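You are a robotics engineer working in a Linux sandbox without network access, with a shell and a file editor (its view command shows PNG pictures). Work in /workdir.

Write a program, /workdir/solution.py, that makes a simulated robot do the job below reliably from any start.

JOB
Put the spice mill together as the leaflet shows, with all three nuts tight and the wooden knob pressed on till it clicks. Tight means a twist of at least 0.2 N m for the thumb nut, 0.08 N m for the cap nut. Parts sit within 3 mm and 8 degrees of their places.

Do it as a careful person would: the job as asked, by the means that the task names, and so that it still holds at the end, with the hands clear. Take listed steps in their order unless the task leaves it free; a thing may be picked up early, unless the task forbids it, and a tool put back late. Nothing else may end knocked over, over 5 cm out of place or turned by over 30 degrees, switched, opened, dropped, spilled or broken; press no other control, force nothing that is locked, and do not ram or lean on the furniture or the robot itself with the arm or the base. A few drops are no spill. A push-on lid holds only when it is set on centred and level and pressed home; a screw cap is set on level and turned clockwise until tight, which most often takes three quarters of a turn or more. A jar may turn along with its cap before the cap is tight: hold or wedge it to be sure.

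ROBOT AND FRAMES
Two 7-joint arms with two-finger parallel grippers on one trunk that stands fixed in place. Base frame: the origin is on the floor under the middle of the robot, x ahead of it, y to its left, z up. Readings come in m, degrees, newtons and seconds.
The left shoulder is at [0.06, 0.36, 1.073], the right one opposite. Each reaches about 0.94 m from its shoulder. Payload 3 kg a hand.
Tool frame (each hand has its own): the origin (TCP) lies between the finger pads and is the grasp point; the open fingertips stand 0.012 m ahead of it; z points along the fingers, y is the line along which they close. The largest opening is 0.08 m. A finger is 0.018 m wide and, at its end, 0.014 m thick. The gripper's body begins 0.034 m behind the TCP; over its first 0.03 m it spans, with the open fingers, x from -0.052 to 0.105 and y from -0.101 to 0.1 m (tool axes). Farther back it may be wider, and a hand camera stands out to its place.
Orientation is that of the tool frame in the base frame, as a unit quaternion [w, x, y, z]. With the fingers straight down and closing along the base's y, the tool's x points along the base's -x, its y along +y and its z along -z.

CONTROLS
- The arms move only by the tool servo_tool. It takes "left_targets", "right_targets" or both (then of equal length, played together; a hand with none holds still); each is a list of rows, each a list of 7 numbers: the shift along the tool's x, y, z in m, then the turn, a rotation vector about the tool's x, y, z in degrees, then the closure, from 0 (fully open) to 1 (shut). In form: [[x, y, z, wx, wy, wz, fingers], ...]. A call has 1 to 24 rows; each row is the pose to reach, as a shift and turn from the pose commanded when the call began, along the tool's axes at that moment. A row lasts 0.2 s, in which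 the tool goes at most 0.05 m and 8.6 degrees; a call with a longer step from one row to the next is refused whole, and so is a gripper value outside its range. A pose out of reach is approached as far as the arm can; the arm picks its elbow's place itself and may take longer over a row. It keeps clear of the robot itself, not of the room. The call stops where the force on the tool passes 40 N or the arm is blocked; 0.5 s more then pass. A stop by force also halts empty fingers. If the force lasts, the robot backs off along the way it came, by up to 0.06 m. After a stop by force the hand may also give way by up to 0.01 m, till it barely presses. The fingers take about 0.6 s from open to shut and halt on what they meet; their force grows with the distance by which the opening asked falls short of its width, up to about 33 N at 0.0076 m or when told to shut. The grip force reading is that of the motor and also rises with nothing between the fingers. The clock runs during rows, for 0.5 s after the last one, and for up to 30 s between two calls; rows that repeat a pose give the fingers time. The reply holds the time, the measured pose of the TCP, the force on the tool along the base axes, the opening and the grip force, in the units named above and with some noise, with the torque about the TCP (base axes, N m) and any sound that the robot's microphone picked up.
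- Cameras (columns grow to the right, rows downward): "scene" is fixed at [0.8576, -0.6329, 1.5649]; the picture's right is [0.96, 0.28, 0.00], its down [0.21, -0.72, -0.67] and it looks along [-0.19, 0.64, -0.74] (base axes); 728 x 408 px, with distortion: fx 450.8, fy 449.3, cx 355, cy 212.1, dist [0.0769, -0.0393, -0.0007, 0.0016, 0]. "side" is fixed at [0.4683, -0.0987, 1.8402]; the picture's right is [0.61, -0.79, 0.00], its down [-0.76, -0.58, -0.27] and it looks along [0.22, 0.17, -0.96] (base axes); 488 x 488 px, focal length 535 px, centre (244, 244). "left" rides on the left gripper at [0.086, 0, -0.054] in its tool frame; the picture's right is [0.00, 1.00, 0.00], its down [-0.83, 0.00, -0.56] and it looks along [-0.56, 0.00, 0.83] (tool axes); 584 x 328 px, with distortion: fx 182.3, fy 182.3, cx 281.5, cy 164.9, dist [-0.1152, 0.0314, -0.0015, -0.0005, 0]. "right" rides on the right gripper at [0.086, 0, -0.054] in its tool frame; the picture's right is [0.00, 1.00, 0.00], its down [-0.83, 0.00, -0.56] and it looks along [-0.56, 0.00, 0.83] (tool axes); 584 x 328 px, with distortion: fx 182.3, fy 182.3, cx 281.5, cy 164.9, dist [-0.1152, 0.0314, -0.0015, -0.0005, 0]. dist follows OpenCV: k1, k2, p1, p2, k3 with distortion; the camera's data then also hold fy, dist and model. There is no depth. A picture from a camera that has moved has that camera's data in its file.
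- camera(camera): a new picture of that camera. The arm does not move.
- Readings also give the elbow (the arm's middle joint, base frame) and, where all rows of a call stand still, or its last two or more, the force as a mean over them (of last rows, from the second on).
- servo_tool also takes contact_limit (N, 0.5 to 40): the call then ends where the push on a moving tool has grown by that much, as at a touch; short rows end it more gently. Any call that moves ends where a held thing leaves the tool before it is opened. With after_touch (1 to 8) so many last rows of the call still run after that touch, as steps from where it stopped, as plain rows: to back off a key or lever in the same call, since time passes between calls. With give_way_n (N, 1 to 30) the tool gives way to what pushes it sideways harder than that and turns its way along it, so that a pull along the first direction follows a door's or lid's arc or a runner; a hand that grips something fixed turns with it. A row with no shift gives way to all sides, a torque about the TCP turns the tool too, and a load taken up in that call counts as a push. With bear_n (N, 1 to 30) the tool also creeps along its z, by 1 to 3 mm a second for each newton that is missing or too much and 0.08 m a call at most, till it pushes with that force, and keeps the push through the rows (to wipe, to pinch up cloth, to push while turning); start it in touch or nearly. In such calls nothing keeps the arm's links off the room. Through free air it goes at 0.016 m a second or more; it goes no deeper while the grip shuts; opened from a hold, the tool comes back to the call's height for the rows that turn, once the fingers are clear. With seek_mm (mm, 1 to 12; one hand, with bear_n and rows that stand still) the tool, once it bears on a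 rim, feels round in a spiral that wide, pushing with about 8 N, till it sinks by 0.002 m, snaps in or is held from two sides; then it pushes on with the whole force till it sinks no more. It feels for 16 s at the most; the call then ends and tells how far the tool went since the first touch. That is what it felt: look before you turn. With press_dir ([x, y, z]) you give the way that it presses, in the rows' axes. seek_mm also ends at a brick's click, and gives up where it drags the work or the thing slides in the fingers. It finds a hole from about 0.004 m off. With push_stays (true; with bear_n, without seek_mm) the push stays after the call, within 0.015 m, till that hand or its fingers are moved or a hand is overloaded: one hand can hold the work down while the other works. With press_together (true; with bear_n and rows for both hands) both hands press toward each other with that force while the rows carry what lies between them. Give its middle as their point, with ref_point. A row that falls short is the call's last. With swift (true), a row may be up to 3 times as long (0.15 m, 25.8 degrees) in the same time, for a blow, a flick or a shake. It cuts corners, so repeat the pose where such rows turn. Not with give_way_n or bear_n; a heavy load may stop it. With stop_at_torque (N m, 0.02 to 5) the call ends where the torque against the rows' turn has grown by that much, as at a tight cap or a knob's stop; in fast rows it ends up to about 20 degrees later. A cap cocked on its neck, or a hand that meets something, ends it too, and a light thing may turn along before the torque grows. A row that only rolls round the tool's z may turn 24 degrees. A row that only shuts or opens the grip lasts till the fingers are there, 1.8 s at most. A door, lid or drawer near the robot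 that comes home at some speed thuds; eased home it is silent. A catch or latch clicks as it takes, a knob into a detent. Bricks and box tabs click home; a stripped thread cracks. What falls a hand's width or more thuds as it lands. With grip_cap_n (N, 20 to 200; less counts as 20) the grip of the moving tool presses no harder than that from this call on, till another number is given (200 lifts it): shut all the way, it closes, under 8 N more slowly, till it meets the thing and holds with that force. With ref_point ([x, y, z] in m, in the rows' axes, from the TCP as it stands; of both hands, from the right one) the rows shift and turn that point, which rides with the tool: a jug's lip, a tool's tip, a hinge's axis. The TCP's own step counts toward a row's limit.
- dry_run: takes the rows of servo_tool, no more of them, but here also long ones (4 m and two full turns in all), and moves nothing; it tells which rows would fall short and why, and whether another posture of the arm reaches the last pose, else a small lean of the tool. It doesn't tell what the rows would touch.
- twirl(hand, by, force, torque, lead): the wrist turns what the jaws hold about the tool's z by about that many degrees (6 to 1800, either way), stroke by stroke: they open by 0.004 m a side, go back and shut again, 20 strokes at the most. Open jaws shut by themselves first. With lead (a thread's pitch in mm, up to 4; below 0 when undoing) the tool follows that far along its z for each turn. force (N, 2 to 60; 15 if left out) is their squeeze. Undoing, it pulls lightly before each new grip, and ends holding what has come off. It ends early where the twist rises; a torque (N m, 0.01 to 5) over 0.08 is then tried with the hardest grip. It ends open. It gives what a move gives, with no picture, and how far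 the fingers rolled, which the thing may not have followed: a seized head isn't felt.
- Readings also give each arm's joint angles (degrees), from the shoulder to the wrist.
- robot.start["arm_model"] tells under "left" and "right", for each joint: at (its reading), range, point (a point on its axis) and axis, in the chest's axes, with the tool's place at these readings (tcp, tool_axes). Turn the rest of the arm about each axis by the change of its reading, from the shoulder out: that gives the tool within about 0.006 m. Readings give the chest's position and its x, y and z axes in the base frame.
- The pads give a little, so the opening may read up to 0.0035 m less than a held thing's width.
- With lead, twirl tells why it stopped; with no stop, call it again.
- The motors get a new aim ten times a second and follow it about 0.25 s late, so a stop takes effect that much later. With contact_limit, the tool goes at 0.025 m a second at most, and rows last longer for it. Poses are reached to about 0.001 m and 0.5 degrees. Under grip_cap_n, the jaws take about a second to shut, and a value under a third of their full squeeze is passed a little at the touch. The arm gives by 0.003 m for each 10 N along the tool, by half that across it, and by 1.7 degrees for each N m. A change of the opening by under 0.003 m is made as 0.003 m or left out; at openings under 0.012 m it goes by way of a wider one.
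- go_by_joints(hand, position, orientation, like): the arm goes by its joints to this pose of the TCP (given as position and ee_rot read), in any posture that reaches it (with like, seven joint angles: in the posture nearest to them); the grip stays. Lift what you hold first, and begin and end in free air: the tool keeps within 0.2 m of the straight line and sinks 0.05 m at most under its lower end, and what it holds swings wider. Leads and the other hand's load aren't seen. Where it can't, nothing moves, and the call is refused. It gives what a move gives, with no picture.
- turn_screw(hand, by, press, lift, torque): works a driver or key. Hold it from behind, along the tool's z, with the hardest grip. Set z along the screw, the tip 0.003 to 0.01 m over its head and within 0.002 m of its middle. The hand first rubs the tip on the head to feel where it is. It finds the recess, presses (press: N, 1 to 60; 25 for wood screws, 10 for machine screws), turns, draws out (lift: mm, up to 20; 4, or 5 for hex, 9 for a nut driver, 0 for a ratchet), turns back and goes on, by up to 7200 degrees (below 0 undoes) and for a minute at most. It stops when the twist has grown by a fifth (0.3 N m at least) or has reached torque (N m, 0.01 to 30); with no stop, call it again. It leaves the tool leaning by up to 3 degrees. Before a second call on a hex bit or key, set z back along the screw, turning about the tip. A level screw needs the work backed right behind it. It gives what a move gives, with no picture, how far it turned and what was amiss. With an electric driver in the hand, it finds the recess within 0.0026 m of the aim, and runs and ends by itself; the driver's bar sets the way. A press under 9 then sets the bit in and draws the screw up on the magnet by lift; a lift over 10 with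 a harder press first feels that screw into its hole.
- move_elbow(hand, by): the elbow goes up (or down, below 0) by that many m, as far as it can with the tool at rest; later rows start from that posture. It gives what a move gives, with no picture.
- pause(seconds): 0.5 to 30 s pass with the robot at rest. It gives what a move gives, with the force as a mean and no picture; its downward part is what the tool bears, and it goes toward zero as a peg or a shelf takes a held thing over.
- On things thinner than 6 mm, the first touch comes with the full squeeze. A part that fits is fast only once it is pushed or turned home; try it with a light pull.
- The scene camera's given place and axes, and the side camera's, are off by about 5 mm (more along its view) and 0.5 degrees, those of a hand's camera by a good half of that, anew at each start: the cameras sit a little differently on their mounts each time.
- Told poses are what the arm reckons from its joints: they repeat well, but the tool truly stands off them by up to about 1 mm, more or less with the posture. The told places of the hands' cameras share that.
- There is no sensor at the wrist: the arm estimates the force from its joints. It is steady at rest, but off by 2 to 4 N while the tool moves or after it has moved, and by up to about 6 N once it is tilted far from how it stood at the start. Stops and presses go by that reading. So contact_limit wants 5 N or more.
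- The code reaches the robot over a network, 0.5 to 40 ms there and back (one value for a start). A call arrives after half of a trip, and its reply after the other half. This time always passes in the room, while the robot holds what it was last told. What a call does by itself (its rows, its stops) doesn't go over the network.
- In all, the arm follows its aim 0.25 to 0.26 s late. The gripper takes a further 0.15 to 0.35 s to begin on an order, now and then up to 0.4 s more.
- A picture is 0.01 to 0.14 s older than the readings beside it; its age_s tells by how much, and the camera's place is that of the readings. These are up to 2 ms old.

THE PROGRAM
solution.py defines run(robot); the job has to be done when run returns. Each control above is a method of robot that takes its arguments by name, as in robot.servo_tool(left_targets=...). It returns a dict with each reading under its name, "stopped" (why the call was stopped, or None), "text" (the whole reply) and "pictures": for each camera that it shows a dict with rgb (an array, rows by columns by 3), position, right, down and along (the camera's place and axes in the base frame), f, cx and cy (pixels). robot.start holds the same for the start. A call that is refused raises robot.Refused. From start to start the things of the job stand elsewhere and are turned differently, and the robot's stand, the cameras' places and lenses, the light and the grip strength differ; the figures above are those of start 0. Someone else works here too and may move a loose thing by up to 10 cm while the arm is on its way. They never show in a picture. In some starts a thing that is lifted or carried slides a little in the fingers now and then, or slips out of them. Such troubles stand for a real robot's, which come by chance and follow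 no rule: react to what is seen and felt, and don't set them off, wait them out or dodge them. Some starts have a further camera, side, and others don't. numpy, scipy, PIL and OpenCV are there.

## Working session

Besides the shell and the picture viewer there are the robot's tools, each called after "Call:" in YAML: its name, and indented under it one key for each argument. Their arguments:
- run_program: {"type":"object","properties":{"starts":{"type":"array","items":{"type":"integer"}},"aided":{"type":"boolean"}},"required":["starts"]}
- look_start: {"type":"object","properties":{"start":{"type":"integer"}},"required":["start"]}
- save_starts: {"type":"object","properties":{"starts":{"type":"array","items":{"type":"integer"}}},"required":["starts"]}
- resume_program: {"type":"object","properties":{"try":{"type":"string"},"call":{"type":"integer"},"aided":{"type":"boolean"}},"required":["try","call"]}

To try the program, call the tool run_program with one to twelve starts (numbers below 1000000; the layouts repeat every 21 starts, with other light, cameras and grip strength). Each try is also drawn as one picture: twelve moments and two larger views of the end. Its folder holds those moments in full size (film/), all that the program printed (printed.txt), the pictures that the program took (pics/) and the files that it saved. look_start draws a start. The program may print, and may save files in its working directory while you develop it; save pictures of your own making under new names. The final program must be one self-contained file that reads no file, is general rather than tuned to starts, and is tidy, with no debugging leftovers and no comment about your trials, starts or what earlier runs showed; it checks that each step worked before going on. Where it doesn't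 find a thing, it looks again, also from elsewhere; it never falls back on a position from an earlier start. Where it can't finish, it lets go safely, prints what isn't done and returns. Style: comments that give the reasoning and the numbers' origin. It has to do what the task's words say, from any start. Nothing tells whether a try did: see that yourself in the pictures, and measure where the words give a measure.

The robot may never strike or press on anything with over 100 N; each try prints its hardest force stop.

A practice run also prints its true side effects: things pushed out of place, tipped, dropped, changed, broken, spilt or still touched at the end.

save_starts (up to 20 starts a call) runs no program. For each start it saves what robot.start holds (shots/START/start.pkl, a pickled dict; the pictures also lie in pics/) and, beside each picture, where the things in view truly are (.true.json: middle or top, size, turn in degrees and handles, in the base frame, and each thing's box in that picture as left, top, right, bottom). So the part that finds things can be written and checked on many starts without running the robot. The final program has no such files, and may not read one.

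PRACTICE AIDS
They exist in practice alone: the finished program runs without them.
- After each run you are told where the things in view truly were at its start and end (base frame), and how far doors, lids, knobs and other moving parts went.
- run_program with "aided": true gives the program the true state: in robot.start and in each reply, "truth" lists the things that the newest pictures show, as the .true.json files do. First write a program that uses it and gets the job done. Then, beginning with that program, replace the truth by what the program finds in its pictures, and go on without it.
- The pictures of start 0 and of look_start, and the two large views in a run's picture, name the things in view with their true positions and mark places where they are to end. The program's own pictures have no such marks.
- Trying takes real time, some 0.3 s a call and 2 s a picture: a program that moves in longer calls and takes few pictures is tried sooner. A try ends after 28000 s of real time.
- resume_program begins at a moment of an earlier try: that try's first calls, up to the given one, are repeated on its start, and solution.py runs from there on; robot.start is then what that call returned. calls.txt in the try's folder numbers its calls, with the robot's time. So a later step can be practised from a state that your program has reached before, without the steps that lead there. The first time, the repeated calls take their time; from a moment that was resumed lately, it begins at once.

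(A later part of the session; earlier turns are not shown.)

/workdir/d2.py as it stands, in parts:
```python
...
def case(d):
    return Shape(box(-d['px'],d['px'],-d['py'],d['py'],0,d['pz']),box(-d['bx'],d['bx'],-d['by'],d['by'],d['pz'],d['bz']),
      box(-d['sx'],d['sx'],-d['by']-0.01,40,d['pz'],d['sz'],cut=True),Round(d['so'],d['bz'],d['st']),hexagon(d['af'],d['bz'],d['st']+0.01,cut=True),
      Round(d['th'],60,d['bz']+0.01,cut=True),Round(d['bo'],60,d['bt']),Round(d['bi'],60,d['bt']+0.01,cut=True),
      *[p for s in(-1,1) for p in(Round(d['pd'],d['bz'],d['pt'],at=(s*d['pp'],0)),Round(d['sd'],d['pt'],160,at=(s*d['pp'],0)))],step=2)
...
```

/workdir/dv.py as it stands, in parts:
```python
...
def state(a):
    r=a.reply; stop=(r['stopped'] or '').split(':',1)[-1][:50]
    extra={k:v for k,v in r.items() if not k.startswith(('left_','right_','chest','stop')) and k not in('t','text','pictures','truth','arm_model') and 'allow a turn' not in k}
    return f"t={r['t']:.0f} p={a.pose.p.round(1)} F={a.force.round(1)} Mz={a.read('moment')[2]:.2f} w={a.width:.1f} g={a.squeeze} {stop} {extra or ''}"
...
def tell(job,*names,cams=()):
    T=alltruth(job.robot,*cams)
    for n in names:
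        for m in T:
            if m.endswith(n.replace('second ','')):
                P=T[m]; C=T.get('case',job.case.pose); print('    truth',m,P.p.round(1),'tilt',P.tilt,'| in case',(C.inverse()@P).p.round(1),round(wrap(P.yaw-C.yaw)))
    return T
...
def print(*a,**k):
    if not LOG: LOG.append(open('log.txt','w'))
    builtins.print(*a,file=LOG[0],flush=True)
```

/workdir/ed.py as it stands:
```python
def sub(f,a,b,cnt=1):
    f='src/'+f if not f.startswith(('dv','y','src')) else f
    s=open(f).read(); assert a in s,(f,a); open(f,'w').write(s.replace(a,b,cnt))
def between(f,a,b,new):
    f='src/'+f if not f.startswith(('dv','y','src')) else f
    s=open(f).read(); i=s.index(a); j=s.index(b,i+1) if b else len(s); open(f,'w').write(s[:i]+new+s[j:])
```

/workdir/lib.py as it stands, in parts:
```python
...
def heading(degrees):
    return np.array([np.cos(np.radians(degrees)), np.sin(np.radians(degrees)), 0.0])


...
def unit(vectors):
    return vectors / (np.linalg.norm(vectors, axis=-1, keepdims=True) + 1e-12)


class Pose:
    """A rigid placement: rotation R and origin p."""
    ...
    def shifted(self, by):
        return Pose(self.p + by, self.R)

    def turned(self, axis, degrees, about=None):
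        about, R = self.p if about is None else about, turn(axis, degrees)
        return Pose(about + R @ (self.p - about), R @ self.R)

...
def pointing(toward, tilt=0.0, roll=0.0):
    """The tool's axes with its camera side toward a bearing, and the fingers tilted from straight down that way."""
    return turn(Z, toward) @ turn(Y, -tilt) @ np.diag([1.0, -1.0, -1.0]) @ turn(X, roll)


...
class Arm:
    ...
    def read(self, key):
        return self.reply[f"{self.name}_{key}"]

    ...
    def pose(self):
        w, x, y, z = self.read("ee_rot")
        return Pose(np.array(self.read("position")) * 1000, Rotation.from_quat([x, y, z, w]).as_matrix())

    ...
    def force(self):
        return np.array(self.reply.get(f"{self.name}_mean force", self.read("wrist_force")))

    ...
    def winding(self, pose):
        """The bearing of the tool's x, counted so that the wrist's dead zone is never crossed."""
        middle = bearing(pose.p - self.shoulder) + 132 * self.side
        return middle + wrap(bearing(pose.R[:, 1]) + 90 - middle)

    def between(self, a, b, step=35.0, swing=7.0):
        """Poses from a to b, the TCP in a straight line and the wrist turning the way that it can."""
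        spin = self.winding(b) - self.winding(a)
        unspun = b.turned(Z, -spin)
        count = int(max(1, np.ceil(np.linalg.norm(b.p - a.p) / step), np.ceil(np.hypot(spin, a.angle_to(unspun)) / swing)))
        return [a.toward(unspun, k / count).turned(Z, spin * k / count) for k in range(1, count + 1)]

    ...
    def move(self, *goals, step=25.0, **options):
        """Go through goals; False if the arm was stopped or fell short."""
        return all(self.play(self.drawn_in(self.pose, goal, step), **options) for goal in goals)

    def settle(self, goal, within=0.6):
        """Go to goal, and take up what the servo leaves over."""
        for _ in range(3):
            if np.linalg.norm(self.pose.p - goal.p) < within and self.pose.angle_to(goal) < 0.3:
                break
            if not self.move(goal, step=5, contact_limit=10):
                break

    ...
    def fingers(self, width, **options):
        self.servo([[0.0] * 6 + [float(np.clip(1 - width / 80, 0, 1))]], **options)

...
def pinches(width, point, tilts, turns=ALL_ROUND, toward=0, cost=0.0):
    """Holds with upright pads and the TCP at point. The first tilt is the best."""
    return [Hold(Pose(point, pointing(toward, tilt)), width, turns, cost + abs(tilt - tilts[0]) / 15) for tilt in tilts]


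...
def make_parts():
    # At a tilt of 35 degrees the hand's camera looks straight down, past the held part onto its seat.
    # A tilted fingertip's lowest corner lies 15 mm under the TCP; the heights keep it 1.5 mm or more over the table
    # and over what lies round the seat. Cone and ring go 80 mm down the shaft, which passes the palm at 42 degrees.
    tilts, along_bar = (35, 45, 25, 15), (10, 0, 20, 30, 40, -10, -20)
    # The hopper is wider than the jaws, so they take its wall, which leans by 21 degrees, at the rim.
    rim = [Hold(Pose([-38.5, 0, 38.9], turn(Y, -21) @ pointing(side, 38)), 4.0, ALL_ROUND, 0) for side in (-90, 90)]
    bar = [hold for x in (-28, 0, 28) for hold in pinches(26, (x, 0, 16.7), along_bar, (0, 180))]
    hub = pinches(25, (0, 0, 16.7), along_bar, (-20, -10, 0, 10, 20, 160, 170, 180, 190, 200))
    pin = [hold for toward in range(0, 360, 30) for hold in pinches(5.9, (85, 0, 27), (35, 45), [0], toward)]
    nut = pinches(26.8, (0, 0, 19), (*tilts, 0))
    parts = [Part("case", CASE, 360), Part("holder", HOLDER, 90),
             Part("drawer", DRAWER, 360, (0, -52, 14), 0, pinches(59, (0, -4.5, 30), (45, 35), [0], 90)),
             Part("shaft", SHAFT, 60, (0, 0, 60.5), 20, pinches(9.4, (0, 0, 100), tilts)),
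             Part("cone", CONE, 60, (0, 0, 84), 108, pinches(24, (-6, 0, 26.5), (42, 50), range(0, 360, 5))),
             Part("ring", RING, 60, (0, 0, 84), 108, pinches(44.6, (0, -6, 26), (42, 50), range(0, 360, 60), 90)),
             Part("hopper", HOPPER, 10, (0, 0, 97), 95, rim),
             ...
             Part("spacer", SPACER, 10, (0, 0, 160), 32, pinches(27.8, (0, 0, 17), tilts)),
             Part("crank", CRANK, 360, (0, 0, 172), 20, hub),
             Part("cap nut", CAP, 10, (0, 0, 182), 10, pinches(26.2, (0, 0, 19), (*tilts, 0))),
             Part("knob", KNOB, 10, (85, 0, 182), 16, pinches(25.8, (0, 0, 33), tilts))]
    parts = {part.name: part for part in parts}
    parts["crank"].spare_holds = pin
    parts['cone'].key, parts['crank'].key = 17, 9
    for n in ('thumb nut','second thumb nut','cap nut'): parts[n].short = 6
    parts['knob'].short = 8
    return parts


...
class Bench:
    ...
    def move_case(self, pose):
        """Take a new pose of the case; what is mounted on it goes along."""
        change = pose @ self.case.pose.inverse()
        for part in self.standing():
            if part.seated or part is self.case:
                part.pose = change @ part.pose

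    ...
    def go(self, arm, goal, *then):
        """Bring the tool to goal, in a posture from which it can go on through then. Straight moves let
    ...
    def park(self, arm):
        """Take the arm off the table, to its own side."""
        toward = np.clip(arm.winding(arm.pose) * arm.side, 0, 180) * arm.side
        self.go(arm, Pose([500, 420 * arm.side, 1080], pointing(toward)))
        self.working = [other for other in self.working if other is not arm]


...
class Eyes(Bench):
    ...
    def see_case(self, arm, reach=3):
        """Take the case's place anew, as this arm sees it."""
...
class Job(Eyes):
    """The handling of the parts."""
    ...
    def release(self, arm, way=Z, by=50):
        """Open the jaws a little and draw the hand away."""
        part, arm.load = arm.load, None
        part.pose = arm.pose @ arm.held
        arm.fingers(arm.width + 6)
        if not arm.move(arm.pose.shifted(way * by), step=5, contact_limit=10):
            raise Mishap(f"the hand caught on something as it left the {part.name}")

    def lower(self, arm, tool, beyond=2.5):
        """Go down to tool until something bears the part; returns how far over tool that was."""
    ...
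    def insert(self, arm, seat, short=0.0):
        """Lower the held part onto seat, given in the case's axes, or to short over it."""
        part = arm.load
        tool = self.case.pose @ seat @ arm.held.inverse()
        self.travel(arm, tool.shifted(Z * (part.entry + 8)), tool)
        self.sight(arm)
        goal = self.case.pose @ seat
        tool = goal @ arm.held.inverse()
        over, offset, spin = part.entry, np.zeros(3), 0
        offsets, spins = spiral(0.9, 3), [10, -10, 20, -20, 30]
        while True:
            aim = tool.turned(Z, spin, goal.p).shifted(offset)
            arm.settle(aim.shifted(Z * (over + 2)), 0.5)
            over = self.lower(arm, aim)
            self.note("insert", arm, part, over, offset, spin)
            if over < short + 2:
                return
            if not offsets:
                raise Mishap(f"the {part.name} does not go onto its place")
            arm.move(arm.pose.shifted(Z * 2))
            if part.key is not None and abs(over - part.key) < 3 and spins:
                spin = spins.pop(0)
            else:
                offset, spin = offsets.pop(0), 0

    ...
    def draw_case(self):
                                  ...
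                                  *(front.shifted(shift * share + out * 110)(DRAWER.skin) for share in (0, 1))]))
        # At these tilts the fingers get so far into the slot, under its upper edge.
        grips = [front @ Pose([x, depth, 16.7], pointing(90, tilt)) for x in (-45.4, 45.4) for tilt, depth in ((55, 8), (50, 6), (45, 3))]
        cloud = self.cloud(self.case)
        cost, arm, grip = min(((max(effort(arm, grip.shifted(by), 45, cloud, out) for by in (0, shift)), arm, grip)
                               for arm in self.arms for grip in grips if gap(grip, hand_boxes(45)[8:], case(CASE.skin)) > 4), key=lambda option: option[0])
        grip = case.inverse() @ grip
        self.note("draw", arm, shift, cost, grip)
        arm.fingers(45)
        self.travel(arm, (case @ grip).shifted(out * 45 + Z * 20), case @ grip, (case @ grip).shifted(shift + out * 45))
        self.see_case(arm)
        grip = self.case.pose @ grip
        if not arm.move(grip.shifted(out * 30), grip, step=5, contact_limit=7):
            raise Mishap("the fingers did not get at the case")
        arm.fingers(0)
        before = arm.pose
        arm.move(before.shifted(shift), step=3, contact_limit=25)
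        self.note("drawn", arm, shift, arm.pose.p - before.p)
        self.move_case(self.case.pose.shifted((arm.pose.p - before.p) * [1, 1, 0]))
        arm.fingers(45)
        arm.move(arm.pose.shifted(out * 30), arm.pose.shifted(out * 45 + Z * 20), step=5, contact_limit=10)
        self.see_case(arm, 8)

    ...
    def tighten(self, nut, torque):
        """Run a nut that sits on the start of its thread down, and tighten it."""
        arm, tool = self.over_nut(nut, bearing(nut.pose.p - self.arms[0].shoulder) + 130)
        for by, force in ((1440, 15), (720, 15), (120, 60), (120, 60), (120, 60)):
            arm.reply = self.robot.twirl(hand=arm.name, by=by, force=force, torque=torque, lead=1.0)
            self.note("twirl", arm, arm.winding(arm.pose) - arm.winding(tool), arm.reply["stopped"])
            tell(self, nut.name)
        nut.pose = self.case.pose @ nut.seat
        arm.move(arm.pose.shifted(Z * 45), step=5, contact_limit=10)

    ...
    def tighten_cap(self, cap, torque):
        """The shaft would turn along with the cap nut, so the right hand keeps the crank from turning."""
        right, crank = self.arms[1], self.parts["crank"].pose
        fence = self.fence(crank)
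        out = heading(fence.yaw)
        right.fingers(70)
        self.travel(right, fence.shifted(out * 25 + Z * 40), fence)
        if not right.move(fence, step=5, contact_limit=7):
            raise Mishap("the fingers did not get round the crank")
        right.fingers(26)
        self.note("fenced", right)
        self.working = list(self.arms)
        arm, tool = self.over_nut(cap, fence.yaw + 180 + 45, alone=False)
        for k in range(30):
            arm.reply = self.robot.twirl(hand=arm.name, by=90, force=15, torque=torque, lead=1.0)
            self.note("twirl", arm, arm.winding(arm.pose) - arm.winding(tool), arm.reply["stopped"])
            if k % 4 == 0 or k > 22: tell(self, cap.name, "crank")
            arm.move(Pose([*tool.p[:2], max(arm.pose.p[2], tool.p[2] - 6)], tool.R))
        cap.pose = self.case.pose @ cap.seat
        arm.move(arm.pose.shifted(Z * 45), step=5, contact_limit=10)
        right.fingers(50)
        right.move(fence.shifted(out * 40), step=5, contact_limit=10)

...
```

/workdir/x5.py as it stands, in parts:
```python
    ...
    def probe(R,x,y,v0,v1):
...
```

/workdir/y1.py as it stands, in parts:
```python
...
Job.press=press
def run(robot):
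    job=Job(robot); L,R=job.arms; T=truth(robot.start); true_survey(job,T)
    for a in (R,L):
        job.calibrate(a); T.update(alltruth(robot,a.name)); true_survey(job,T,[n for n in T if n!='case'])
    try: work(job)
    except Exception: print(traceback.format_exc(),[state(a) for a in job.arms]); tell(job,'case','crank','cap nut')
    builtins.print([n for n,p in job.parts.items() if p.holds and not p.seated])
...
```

Call:
resume_program:
  try: "025_start9"
  call: 541
  aided: true

```text
start 9: the program ran to its end; ended at 828 s after 132 calls; force stops 1, the hardest at 40 N; side effects: mill till on the floor; picture: runs/026_start9/film.png
truly, at the start (base frame, m): mill case middle [0.755, 0.069, 0.82], turned -78.0 degrees; spice drawer middle [0.715, 0.216, 0.761], turned -81.0 degrees; mill shaft middle [0.827, 0.252, 0.813], turned -81.0 degrees; cone burr middle [0.758, 0.294, 0.752], turned -63.0 degrees; ring burr middle [0.599, 0.306, 0.75], turned -68.0 degrees; brass hopper middle [0.873, 0.372, 0.761], turned -53.0 degrees; iron bridge middle [0.826, -0.152, 0.745], turned -89.0 degrees; bronze bush middle [0.641, -0.026, 0.75], turned -105.0 degrees; spacer ring middle [0.756, -0.172, 0.746], turned -95.0 degrees; crank arm middle [0.676, -0.133, 0.753], turned -114.0 degrees; thumb nut middle [0.768, -0.232, 0.748], turned -91.0 degrees; thumb nut middle [0.803, -0.341, 0.748], turned -78.0 degrees; cap nut middle [0.878, -0.292, 0.751], turned -114.0 degrees; wooden knob middle [0.578, -0.151, 0.757], turned -100.0 degrees; shaft holder middle [0.827, 0.252, 0.753], turned -81.0 degrees
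truly, at the end (base frame, m): mill case middle [0.755, 0.069, 0.82], turned -78.0 degrees; spice drawer middle [0.323, 0.108, 0.019], turned -86.0 degrees; mill shaft middle [0.755, 0.069, 0.866], turned -80.0 degrees; cone burr middle [0.802, 0.302, 0.752], turned -65.0 degrees; ring burr middle [0.63, 0.36, 0.75], turned -128.0 degrees; brass hopper middle [0.873, 0.372, 0.761], turned -53.0 degrees; iron bridge middle [0.826, -0.152, 0.745], turned -89.0 degrees; bronze bush middle [0.641, -0.026, 0.75], turned -105.0 degrees; spacer ring middle [0.756, -0.172, 0.746], turned -95.0 degrees; crank arm middle [0.676, -0.133, 0.753], turned -114.0 degrees; thumb nut middle [0.768, -0.232, 0.748], turned -91.0 degrees; thumb nut middle [0.803, -0.341, 0.748], turned -78.0 degrees; cap nut middle [0.878, -0.292, 0.751], turned -114.0 degrees; wooden knob middle [0.578, -0.151, 0.757], turned -100.0 degrees; mill leaflet middle [1.002, 0.069, 0.873], turned -88.0 degrees; shaft holder middle [0.854, 0.26, 0.753], turned -96.0 degrees
```

```bash
cd /workdir; python3 - <<'EOF'
from ed import *
sub('g_bench.py','''        toward = np.clip(arm.winding(arm.pose) * arm.side, 0, 180) * arm.side
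        self.go(arm, Pose([500, 420 * arm.side, 1080], pointing(toward)))''','''        toward = np.clip(arm.winding(arm.pose) * arm.side, 70, 180) * arm.side
        self.go(arm, Pose([610, 430 * arm.side, 1090], pointing(toward)))''')
sub('e_plan.py','hub = pinches(25,','hub = pinches(23.6,')
sub('i_job.py','arm.move(before.shifted(shift), step=3, contact_limit=25)','arm.move(before.shifted(shift + 5 * unit(shift)), step=3, contact_limit=35)')
sub('i_job.py','''        self.move_case(self.case.pose.shifted((arm.pose.p - before.p) * [1, 1, 0]))
        arm.fingers(45)''','''        arm.fingers(45)
        self.move_case(self.case.pose.shifted((arm.pose.p - before.p) * [1, 1, 0] - 3 * unit(shift)))''')
sub('i_job.py','self.see_case(arm, 8)','self.see_case(arm, 12)')
sub('i_job.py','((1440, 15), (720, 15), (120, 60), (120, 60), (120, 60))','((900, 15), (900, 15), (360, 15), (120, 60), (120, 60), (120, 60), (120, 60))')
between('i_job.py','        for k in range(30):','        cap.pose = self.case.pose @ cap.seat','''        for k in range(24):
            arm.reply = self.robot.twirl(hand=arm.name, by=90, force=15, torque=torque, lead=1.0)
            arm.move(Pose([*tool.p[:2], max(arm.pose.p[2], tool.p[2] - 6)], tool.R))
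        probe(self)
''')
sub('e_plan.py',"parts['knob'].short = 8","parts['knob'].short = -5")
sub('i_job.py','over = self.lower(arm, aim)','over = self.lower(arm, aim.shifted(Z * min(short, 0)), 2.5) + min(short, 0)')
sub('i_job.py','arm.settle(aim.shifted(Z * (over + 2)), 0.5)','arm.settle(aim.shifted(Z * (over + 2 if short >= 0 else part.entry + 2)), 0.5)')
sub('i_job.py','arm.move(arm.pose.shifted(Z * 2))','arm.move(arm.pose.shifted(Z * (2 if short >= 0 else 13)))')
EOF
python3 - <<'EOF'
s=open('y1.py').read()
i=s.index('def run(')
new='''def probe(job):
    robot=job.robot; L,R=job.arms; crank=job.parts['crank']
    tool=L.pose; t=np.cross(Z,heading(crank.pose.yaw))
    def rd():
        r=robot.pause(seconds=1.0); L.reply=r; R.reply=r
        return float(R.force@t*0.085), L.read('moment')[2]
    print('base',np.round([rd() for _ in range(3)],3).tolist(), [k for k in L.reply if 'mean' in k or 'moment' in k])
    for rep in range(3):
        L.move(tool); L.fingers(0); out=[]
        for a in range(4,93,4):
            L.move(tool.turned(Z,-a)); out.append(rd())
        print('right',[round(o[0],3) for o in out]); print('left',[round(o[1],2) for o in out]); tell(job,'cap nut','crank','cone')
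        L.fingers(36); print('open',rd())
    for q in (0.08,0.09,0.10,0.11,0.12,0.13):
        L.move(tool); t0=L.reply['t']; L.reply=robot.twirl(hand='left',by=90,force=15,torque=q,lead=1.0); print(q,round(L.reply['t']-t0),state(L),L.reply['stopped'])
def press(self,a,seat):
    tell(self,'knob','crank','cap nut'); P=a.pose
    for d in range(1,20):
        a.move(P.shifted(-Z*d),step=1); h=a.reply.get('heard'); a.reply=self.robot.pause(seconds=1); print('  press',d,h,state(a)); 
        if d%3==0 or h: tell(self,'knob','crank','cap nut','case')
        if h or a.force[2]>32: break
    a.move(P.shifted(Z*6),step=2); self.release(a); tell(self,'knob','crank','cap nut','case')
Job.press=press
'''
open('y1.py','w').write(new+s[i:])
EOF
./mk.sh; cat lib.py dv.py y1.py > solution.py
```

```text
(no output)
```

Call:
run_program:
  starts: [10,12]
  aided: true

```text
start 10: the program ran to its end; ended at 86 s after 64 calls; force stops 0; side effects: mill case is still touched; picture: runs/027_start10/film.png
truly, at the start (base frame, m): mill case middle [0.785, 0.053, 0.82], turned -77.0 degrees; spice drawer middle [0.68, 0.251, 0.761], turned -87.0 degrees; mill shaft middle [0.83, 0.245, 0.813], turned -105.0 degrees; cone burr middle [0.753, 0.379, 0.752], turned -83.0 degrees; ring burr middle [0.621, 0.374, 0.75], turned -68.0 degrees; brass hopper middle [0.856, 0.352, 0.761], turned -80.0 degrees; iron bridge middle [0.832, -0.15, 0.745], turned -91.0 degrees; bronze bush middle [0.703, -0.092, 0.75], turned -118.0 degrees; spacer ring middle [0.751, -0.121, 0.746], turned -106.0 degrees; crank arm middle [0.6, -0.024, 0.753], turned -91.0 degrees; thumb nut middle [0.775, -0.237, 0.748], turned -105.0 degrees; thumb nut middle [0.649, -0.297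, 0.748], turned -107.0 degrees; cap nut middle [0.72, -0.285, 0.751], turned -81.0 degrees; wooden knob middle [0.721, -0.178, 0.757], turned -96.0 degrees; shaft holder middle [0.83, 0.245, 0.753], turned -105.0 degrees
truly, at the end (base frame, m): mill case middle [0.763, 0.06, 0.82], turned -77.0 degrees; spice drawer middle [0.68, 0.251, 0.761], turned -87.0 degrees; mill shaft middle [0.83, 0.245, 0.813], turned -105.0 degrees; cone burr middle [0.753, 0.379, 0.752], turned -83.0 degrees; ring burr middle [0.621, 0.374, 0.75], turned -68.0 degrees; brass hopper middle [0.856, 0.352, 0.761], turned -80.0 degrees; iron bridge middle [0.832, -0.15, 0.745], turned -91.0 degrees; bronze bush middle [0.703, -0.092, 0.75], turned -118.0 degrees; spacer ring middle [0.751, -0.121, 0.746], turned -106.0 degrees; crank arm middle [0.631, -0.161, 0.753], turned -93.0 degrees; thumb nut middle [0.775, -0.237, 0.748], turned -105.0 degrees; thumb nut middle [0.649, -0.297, 0.748], turned -107.0 degrees; cap nut middle [0.72, -0.285, 0.751], turned -81.0 degrees; wooden knob middle [0.721, -0.178, 0.757], turned -96.0 degrees; shaft holder middle [0.83, 0.245, 0.753], turned -105.0 degrees; mill leaflet middle [0.997, 0.066, 0.873], turned -85.0 degrees
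['drawer', 'shaft', 'cone', 'ring', 'hopper', 'bridge', 'bush', 'thumb nut', 'second thumb nut', 'spacer', 'crank', 'cap nut', 'knob']

start 12: the program ran to its end; ended at 345 s after 359 calls; force stops 0; side effects: mill shaft is still touched; picture: runs/027_start12/film.png
truly, at the start (base frame, m): mill case middle [0.758, 0.096, 0.82], turned -81.0 degrees; spice drawer middle [0.68, 0.249, 0.761], turned -93.0 degrees; mill shaft middle [0.807, 0.235, 0.813], turned -112.0 degrees; cone burr middle [0.754, 0.332, 0.752], turned -117.0 degrees; ring burr middle [0.688, 0.324, 0.75], turned -88.0 degrees; brass hopper middle [0.837, 0.358, 0.761], turned -87.0 degrees; iron bridge middle [0.829, -0.134, 0.745], turned -96.0 degrees; bronze bush middle [0.874, -0.036, 0.75], turned -125.0 degrees; spacer ring middle [0.707, -0.038, 0.746], turned -114.0 degrees; crank arm middle [0.613, -0.043, 0.753], turned -80.0 degrees; thumb nut middle [0.716, -0.226, 0.748], turned -71.0 degrees; thumb nut middle [0.798, -0.294, 0.748], turned -125.0 degrees; cap nut middle [0.782, -0.239, 0.751], turned -59.0 degrees; wooden knob middle [0.627, -0.163, 0.757], turned -73.0 degrees; shaft holder middle [0.807, 0.235, 0.753], turned -112.0 degrees
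truly, at the end (base frame, m): mill case middle [0.761, 0.094, 0.82], turned -82.0 degrees; spice drawer middle [0.738, 0.092, 0.775], turned -82.0 degrees; mill shaft middle [0.764, 0.094, 0.868], turned -149.0 degrees; cone burr middle [0.762, 0.094, 0.839], turned -88.0 degrees; ring burr middle [0.688, 0.324, 0.75], turned -88.0 degrees; brass hopper middle [0.837, 0.358, 0.761], turned -87.0 degrees; iron bridge middle [0.829, -0.134, 0.745], turned -96.0 degrees; bronze bush middle [0.874, -0.036, 0.75], turned -125.0 degrees; spacer ring middle [0.707, -0.038, 0.746], turned -114.0 degrees; crank arm middle [0.613, -0.043, 0.753], turned -80.0 degrees; thumb nut middle [0.716, -0.226, 0.748], turned -71.0 degrees; thumb nut middle [0.798, -0.294, 0.748], turned -125.0 degrees; cap nut middle [0.782, -0.239, 0.751], turned -59.0 degrees; wooden knob middle [0.627, -0.163, 0.757], turned -73.0 degrees; shaft holder middle [0.807, 0.234, 0.753], turned -112.0 degrees; mill leaflet middle [1.018, 0.109, 0.873], turned -88.0 degrees
['cone', 'ring', 'hopper', 'bridge', 'bush', 'thumb nut', 'second thumb nut', 'spacer', 'crank', 'cap nut', 'knob']
```

```bash
cd /workdir; ls; wc -l src/*.py dv.py y1.py; cat runs/027_start10/log.txt | tail -40; echo ------; tail -60 runs/027_start12/log.txt
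```

```text
ba.py
base0.py
d1.py
d2.py
d3.py
dev.py
dims.py
dv.py
e1.py
e2.py
e3.py
e4.py
e5.py
ed.py
emb.py
lib.py
mk.sh
mont.py
ov.py
pics
rect.py
runs
shots
solution.py
src
src_v1
start0
t1.py
t2.py
tmp
tplan.py
tplan2.py
tv.py
x1.py
x10.py
x11.py
x12.py
x2.py
x3.py
x4.py
x5.py
x6.py
x7.py
x8.py
x9.py
xb.py
xc.py
y1.py
y2.py
y3.py
  202 src/a_geom.py
   41 src/b_models.py
  163 src/c_view.py
  135 src/d_arm.py
  165 src/e_plan.py
   82 src/g_bench.py
   65 src/h_eyes.py
  396 src/i_job.py
   84 dv.py
   47 y1.py
 1380 total
mount right [-1.96 -1.54 -2.63] [-0.11 -0.07 -0.37] [785.2  54.1 740. ] yaw -76.7 lean 0.0 0.94
mount left [ 1.16 -0.68 -1.05] [-0.39 -0.03  0.33] [784.5  53.5 740. ] yaw -77.0 lean 0.0 0.92
plan crank at [600.7  18.  740. ] yaw -91.0 lean 0.0: left cost 0.1 tilt 35 wind -31->-31 goal [ 630.7 -118.8  740. ] yaw -91.0 lean 0.0 t=34 J=[  22   34   -8  106  -65  -10 -118]
  #4 confirm crank moved [-0.6 -0.5] -0.0 q 0.84
  #5 confirm crank moved [0.2 0.2] 0.1 q 0.83
  #6 confirm crank moved [ 0.2 -0.5] 0.0 q 0.76
  draw t=21 p=[ 609.2 -428.9 1092.2] F=[-0.4 -3.4 -0.5] Mz=-0.03 w=80.0 g=0.0   [-25.37   9.23   0.  ] 0.21 [-45.4 -46.   30.7] yaw 90.0 lean 130.0
  case [1.21 0.12 0.  ] -0.02 0.79
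  drawn t=83 p=[707.5  93.1 770.9] F=[11.3 -6.5  1.1] Mz=0.07 w=35.5 g=44.6   [-25.37   9.23   0.  ] [-22.7   5.8   0.1]
  case [-2.28  0.76  0.  ] 0.64 0.3
Traceback (most recent call last):
  File "solution.py", line 1361, in run
    try: work(job)
         ~~~~^^^^^
  File "solution.py", line 1365, in work
    job.draw_case(); tell(job,'case')
    ~~~~~~~~~~~~~^^
  File "solution.py", line 1139, in draw_case
    self.see_case(arm, 12)
    ~~~~~~~~~~~~~^^^^^^^^^
  File "solution.py", line 852, in see_case
    raise Mishap("the case is not where it was")
<run_path>.Mishap: the case is not where it was
 ['t=70 p=[ 609.5  429.8 1090.7] F=[ 0.4 -1.3  1.5] Mz=-0.08 w=10.9 g=0.0  ', 't=86 p=[697.6  96.2 770.9] F=[1.5 0.1 1.3] Mz=-0.19 w=45.4 g=0.6  the force on the tool changed by as much as was a ']
    truth case [763.  60. 740.] tilt 0 | in case [0. 0. 0.] 0
    truth crank [ 633.2 -119.1  740. ] tilt 0 | in case [ 145.3 -166.8    0. ] -16
    truth cap nut [ 720. -285.  740.] tilt 0 | in case [ 326.5 -119.5    0. ] -4
------
  pushed t=71 p=[682.5  83.5 790. ] F=[-1.3  1.6 -1. ] Mz=-0.07 w=35.7 g=0.0  the force on the tool changed by as much as was a  drawer 1.41
    truth drawer [707.3  87.6 754. ] tilt 0 | in case [  0.4 -51.3  14. ] 0
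   dumped drawer t 71.8
plan shaft at [807. 235. 747.] yaw -112.0 lean 0.0: left cost 0.6 tilt 35 wind 28->-1 goal [758.4  95.3 800.5] yaw -141.3 lean 0.0 t=72 J=[ 75  61 -55 116 -35 -12 -83]
  #12 confirm shaft moved [-0.  -1.5] 0.0 q 0.63
  #13 confirm shaft moved [-0.1  0.5] 0.0 q 0.74
  #14 confirm shaft moved [ 0.6 -0.2] 0.0 q 0.82
  #15 sight shaft moved [ 0.1 -1.   0. ] 0.0 q 0.72 | case [-0.4  0.8  0. ] 0.1 q 0.91 w=9.0
  insert t=97 p=[758.3  96.1 900.3] F=[-0.4  2.5  1.6] Mz=0.01 w=9.0 g=36.5  the force on the tool changed by as much as was a  shaft -0.6 [0. 0. 0.] 0
    truth shaft [758.  96. 800.] tilt 0 | in case [ 0.  0. 60.] -61
   dumped shaft t 100.7
plan cone at [754. 332. 740.] yaw -117.0 lean 0.0: left cost 5.9 tilt 42 wind -37->-1 goal [758.   96.1 824. ] yaw -81.1 lean 0.0 t=101 J=[  33   32  -14  104  -23   13 -137]
  #18 confirm cone moved [0.4 0.1] -0.6 q 0.76
  #19 confirm cone moved [-0.1 -0.8] 0.0 q 0.73
  #20 confirm cone moved [-0.3 -0.6] 0.0 q 0.73
  #21 sight cone moved [-2.1  1.   0. ] 0.0 q 0.54 | case [-0.8 -1.9  0. ] -0.2 q 0.93 w=21.7
  insert t=134 p=[751.6  94.4 859.8] F=[-4.8  3.8 -2.7] Mz=-0.14 w=21.7 g=36.3  the force on the tool changed by as much as was a  cone 9.41 [0. 0. 0.] 0
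  insert t=138 p=[752.4  93.7 862.9] F=[-5.7  3.8 -1.3] Mz=-0.15 w=21.7 g=35.9  the force on the tool changed by as much as was a  cone 12.51 [0.78 0.45 0.  ] 0
  insert t=143 p=[752.1  94.3 854.4] F=[-5.7  4.7  0. ] Mz=-0.22 w=21.7 g=36.0  the force on the tool changed by as much as was a  cone 4.01 [0.  0.9 0. ] 0
  insert t=148 p=[751.8  94.3 853.6] F=[-4.9  4.8  1.5] Mz=0.00 w=21.7 g=35.8  the force on the tool changed by as much as was a  cone 3.21 [-0.78  0.45  0.  ] 0
  insert t=152 p=[751.7  93.8 856.1] F=[-3.5  4.4 -0.2] Mz=-0.12 w=21.7 g=36.3  the force on the tool changed by as much as was a  cone 5.71 [-0.78 -0.45  0.  ] 0
  insert t=156 p=[752.   93.8 858.6] F=[-5.1  3.9 -1.8] Mz=0.08 w=21.5 g=35.3  the force on the tool changed by as much as was a  cone 8.21 [-0.  -0.9  0. ] 0
  insert t=160 p=[752.2  93.6 861.2] F=[-5.4  3.7 -1.6] Mz=-0.12 w=21.5 g=36.0  the force on the tool changed by as much as was a  cone 10.81 [ 0.78 -0.45  0.  ] 0
  insert t=164 p=[752.6  94.2 863.8] F=[-5.8  2.9 -1. ] Mz=-0.04 w=21.5 g=36.1  the force on the tool changed by as much as was a  cone 13.41 [1.56 0.9  0.  ] 0
  insert t=171 p=[752.   94.4 854.4] F=[-5.9  3.7  0.8] Mz=-0.01 w=21.5 g=35.8  the force on the tool changed by as much as was a  cone 4.01 [0.9  1.56 0.  ] 0
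  insert t=176 p=[752.1  94.8 854.3] F=[-6.1  3.4 -0.2] Mz=-0.13 w=21.5 g=35.8  the force on the tool changed by as much as was a  cone 3.91 [0.  1.8 0. ] 0
  insert t=181 p=[752.   94.8 854.2] F=[-3.9  0.6  2. ] Mz=0.04 w=21.5 g=35.8  the force on the tool changed by as much as was a  cone 3.81 [-0.9   1.56  0.  ] 0
  insert t=186 p=[751.3  94.3 854. ] F=[-1.1  2.2  0.8] Mz=-0.02 w=21.5 g=35.7  the force on the tool changed by as much as was a  cone 3.61 [-1.56  0.9   0.  ] 0
  insert t=191 p=[750.4  93.7 854.1] F=[-0.2  4.2  0. ] Mz=-0.07 w=21.5 g=36.4  the force on the tool changed by as much as was a  cone 3.71 [-1.8  0.   0. ] 0
  insert t=197 p=[750.7  93.6 855. ] F=[-3.4  4.6  0. ] Mz=-0.04 w=20.9 g=36.1  the force on the tool changed by as much as was a  cone 4.61 [-1.56 -0.9   0.  ] 0
  insert t=202 p=[753.5  93.7 864.4] F=[-2.4  5.   1.7] Mz=0.11 w=8.4 g=35.9  the force on the tool changed by as much as was a  cone 14.01 [-0.9  -1.56  0.  ] 0
  insert t=207 p=[752.3  92.1 864.3] F=[-0.5  2.2  1.4] Mz=-0.09 w=8.4 g=36.2  the force on the tool changed by as much as was a  cone 13.91 [-0.9  -1.56  0.  ] 10
  insert t=213 p=[753.2  92.4 864.5] F=[-3.8  3.6  0.1] Mz=-0.06 w=8.4 g=36.0  the force on the tool changed by as much as was a  cone 14.11 [-0.  -1.8  0. ] 0
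  insert t=218 p=[752.9  93.4 866.2] F=[-2.2  4.  -1.4] Mz=-0.08 w=8.7 g=36.5  the force on the tool changed by as much as was a  cone 15.81 [-0.  -1.8  0. ] -10
  insert t=223 p=[753.5  90.4 864.7] F=[-2.2  5.1 -0.8] Mz=0.09 w=8.4 g=35.3  the force on the tool changed by as much as was a  cone 14.31 [-0.  -1.8  0. ] 20
  insert t=228 p=[753.8  95.3 869.4] F=[-0.7  3.8  0.1] Mz=0.08 w=8.4 g=36.4  the force on the tool changed by as much as was a  cone 19.01 [-0.  -1.8  0. ] -20
  insert t=235 p=[754.1  89.2 864.8] F=[ 0.1  2.8 -0.4] Mz=0.06 w=8.7 g=36.1  the force on the tool changed by as much as was a  cone 14.41 [-0.  -1.8  0. ] 30
  insert t=242 p=[753.9  93.2 864.8] F=[-1.5  2.4  0.7] Mz=0.28 w=8.7 g=36.3  the force on the tool changed by as much as was a  cone 14.41 [ 0.9  -1.56  0.  ] 0
  insert t=246 p=[754.9  92.8 866.3] F=[-2.2  5.4 -0.5] Mz=0.11 w=8.7 g=37.1  the force on the tool changed by as much as was a  cone 15.91 [ 1.56 -0.9   0.  ] 0
  insert t=252 p=[754.6  92.9 865.8] F=[-3.5  7.1  1.5] Mz=-0.13 w=8.7 g=35.8  the force on the tool changed by as much as was a  cone 15.41 [ 1.8 -0.   0. ] 0
  insert t=259 p=[755.4  94.8 865.2] F=[-2.8  2.5  0.5] Mz=-0.07 w=8.7 g=35.7  the force on the tool changed by as much as was a  cone 14.81 [2.34 1.35 0.  ] 0
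  insert t=264 p=[754.7  95.6 864.8] F=[-1.1  1.6  0.5] Mz=-0.18 w=8.7 g=35.9  the force on the tool changed by as much as was a  cone 14.41 [1.74 2.07 0.  ] 0
  insert t=268 p=[753.7  95.8 864.8] F=[ 0.2  0.1 -0.2] Mz=-0.19 w=8.7 g=35.5  the force on the tool changed by as much as was a  cone 14.41 [0.92 2.54 0.  ] 0
  insert t=273 p=[752.8  95.8 864.8] F=[-1.2 -1.1  0.3] Mz=-0.21 w=8.7 g=36.2  the force on the tool changed by as much as was a  cone 14.41 [0.  2.7 0. ] 0
  insert t=278 p=[751.9  95.8 864.7] F=[ 1.6 -2.1  0.6] Mz=0.11 w=8.7 g=35.8  the force on the tool changed by as much as was a  cone 14.31 [-0.92  2.54  0.  ] 0
  insert t=283 p=[751.1  95.4 864.9] F=[-0.1  0.3 -0.2] Mz=-0.08 w=8.7 g=35.8  the force on the tool changed by as much as was a  cone 14.51 [-1.74  2.07  0.  ] 0
  insert t=288 p=[750.3  94.6 864.7] F=[0.5 1.8 0.1] Mz=-0.09 w=8.7 g=35.9  the force on the tool changed by as much as was a  cone 14.31 [-2.34  1.35  0.  ] 0
  insert t=294 p=[750.3  93.5 864.6] F=[ 1.1  3.7 -0.2] Mz=0.16 w=8.7 g=36.4  the force on the tool changed by as much as was a  cone 14.21 [-2.66  0.47  0.  ] 0
  insert t=300 p=[750.5  93.9 864.7] F=[0.5 2.3 0.1] Mz=-0.10 w=8.7 g=36.4  the force on the tool changed by as much as was a  cone 14.31 [-2.66 -0.47  0.  ] 0
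  insert t=306 p=[751.5  93.2 864.8] F=[-0.3  2.3  1.2] Mz=0.11 w=8.7 g=35.9  the force on the tool changed by as much as was a  cone 14.41 [-2.34 -1.35  0.  ] 0
  insert t=310 p=[751.6  92.9 866.8] F=[-1.6  4.3 -1.2] Mz=0.07 w=8.7 g=36.1  the force on the tool changed by as much as was a  cone 16.41 [-1.74 -2.07  0.  ] 0
  insert t=316 p=[753.1  92.9 864.7] F=[-1.9  4.4 -0.7] Mz=0.01 w=8.7 g=36.2  the force on the tool changed by as much as was a  cone 14.31 [-0.92 -2.54  0.  ] 0
  insert t=322 p=[753.6  92.8 864.9] F=[-2.2  5.2  0.3] Mz=0.08 w=8.7 g=35.7  the force on the tool changed by as much as was a  cone 14.51 [-0.  -2.7  0. ] 0
  insert t=326 p=[753.7  92.7 866.6] F=[-1.3  5.5 -0.3] Mz=-0.04 w=8.7 g=36.0  the force on the tool changed by as much as was a  cone 16.21 [ 0.92 -2.54  0.  ] 0
  insert t=330 p=[754.6  92.9 868.1] F=[-2.2  5.2 -0.8] Mz=-0.07 w=8.7 g=36.2  the force on the tool changed by as much as was a  cone 17.71 [ 1.74 -2.07  0.  ] 0
  insert t=334 p=[755.5  93.  869.9] F=[-1.7  5.2 -1.5] Mz=-0.12 w=8.7 g=35.9  the force on the tool changed by as much as was a  cone 19.51 [ 2.34 -1.35  0.  ] 0
  insert t=340 p=[755.3  93.3 869.1] F=[-0.8  5.7 -1.7] Mz=0.02 w=8.7 g=36.1  the force on the tool changed by as much as was a  cone 18.71 [ 2.66 -0.47  0.  ] 0
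  insert t=345 p=[755.2  94.  867.6] F=[-2.8  3.4 -0.2] Mz=0.02 w=8.7 g=35.6  the force on the tool changed by as much as was a  cone 17.21 [2.66 0.47 0.  ] 0
MISHAP the cone does not go onto its place ['t=345 p=[755.2  94.  867.6] F=[-2.8  3.4 -0.2] Mz=0.02 w=8.7 g=35.6  the force on the tool changed by as much as was a ']
    truth cone [762.  94. 826.] tilt 3 | in case [ 0.1  1.  86. ] -6
```

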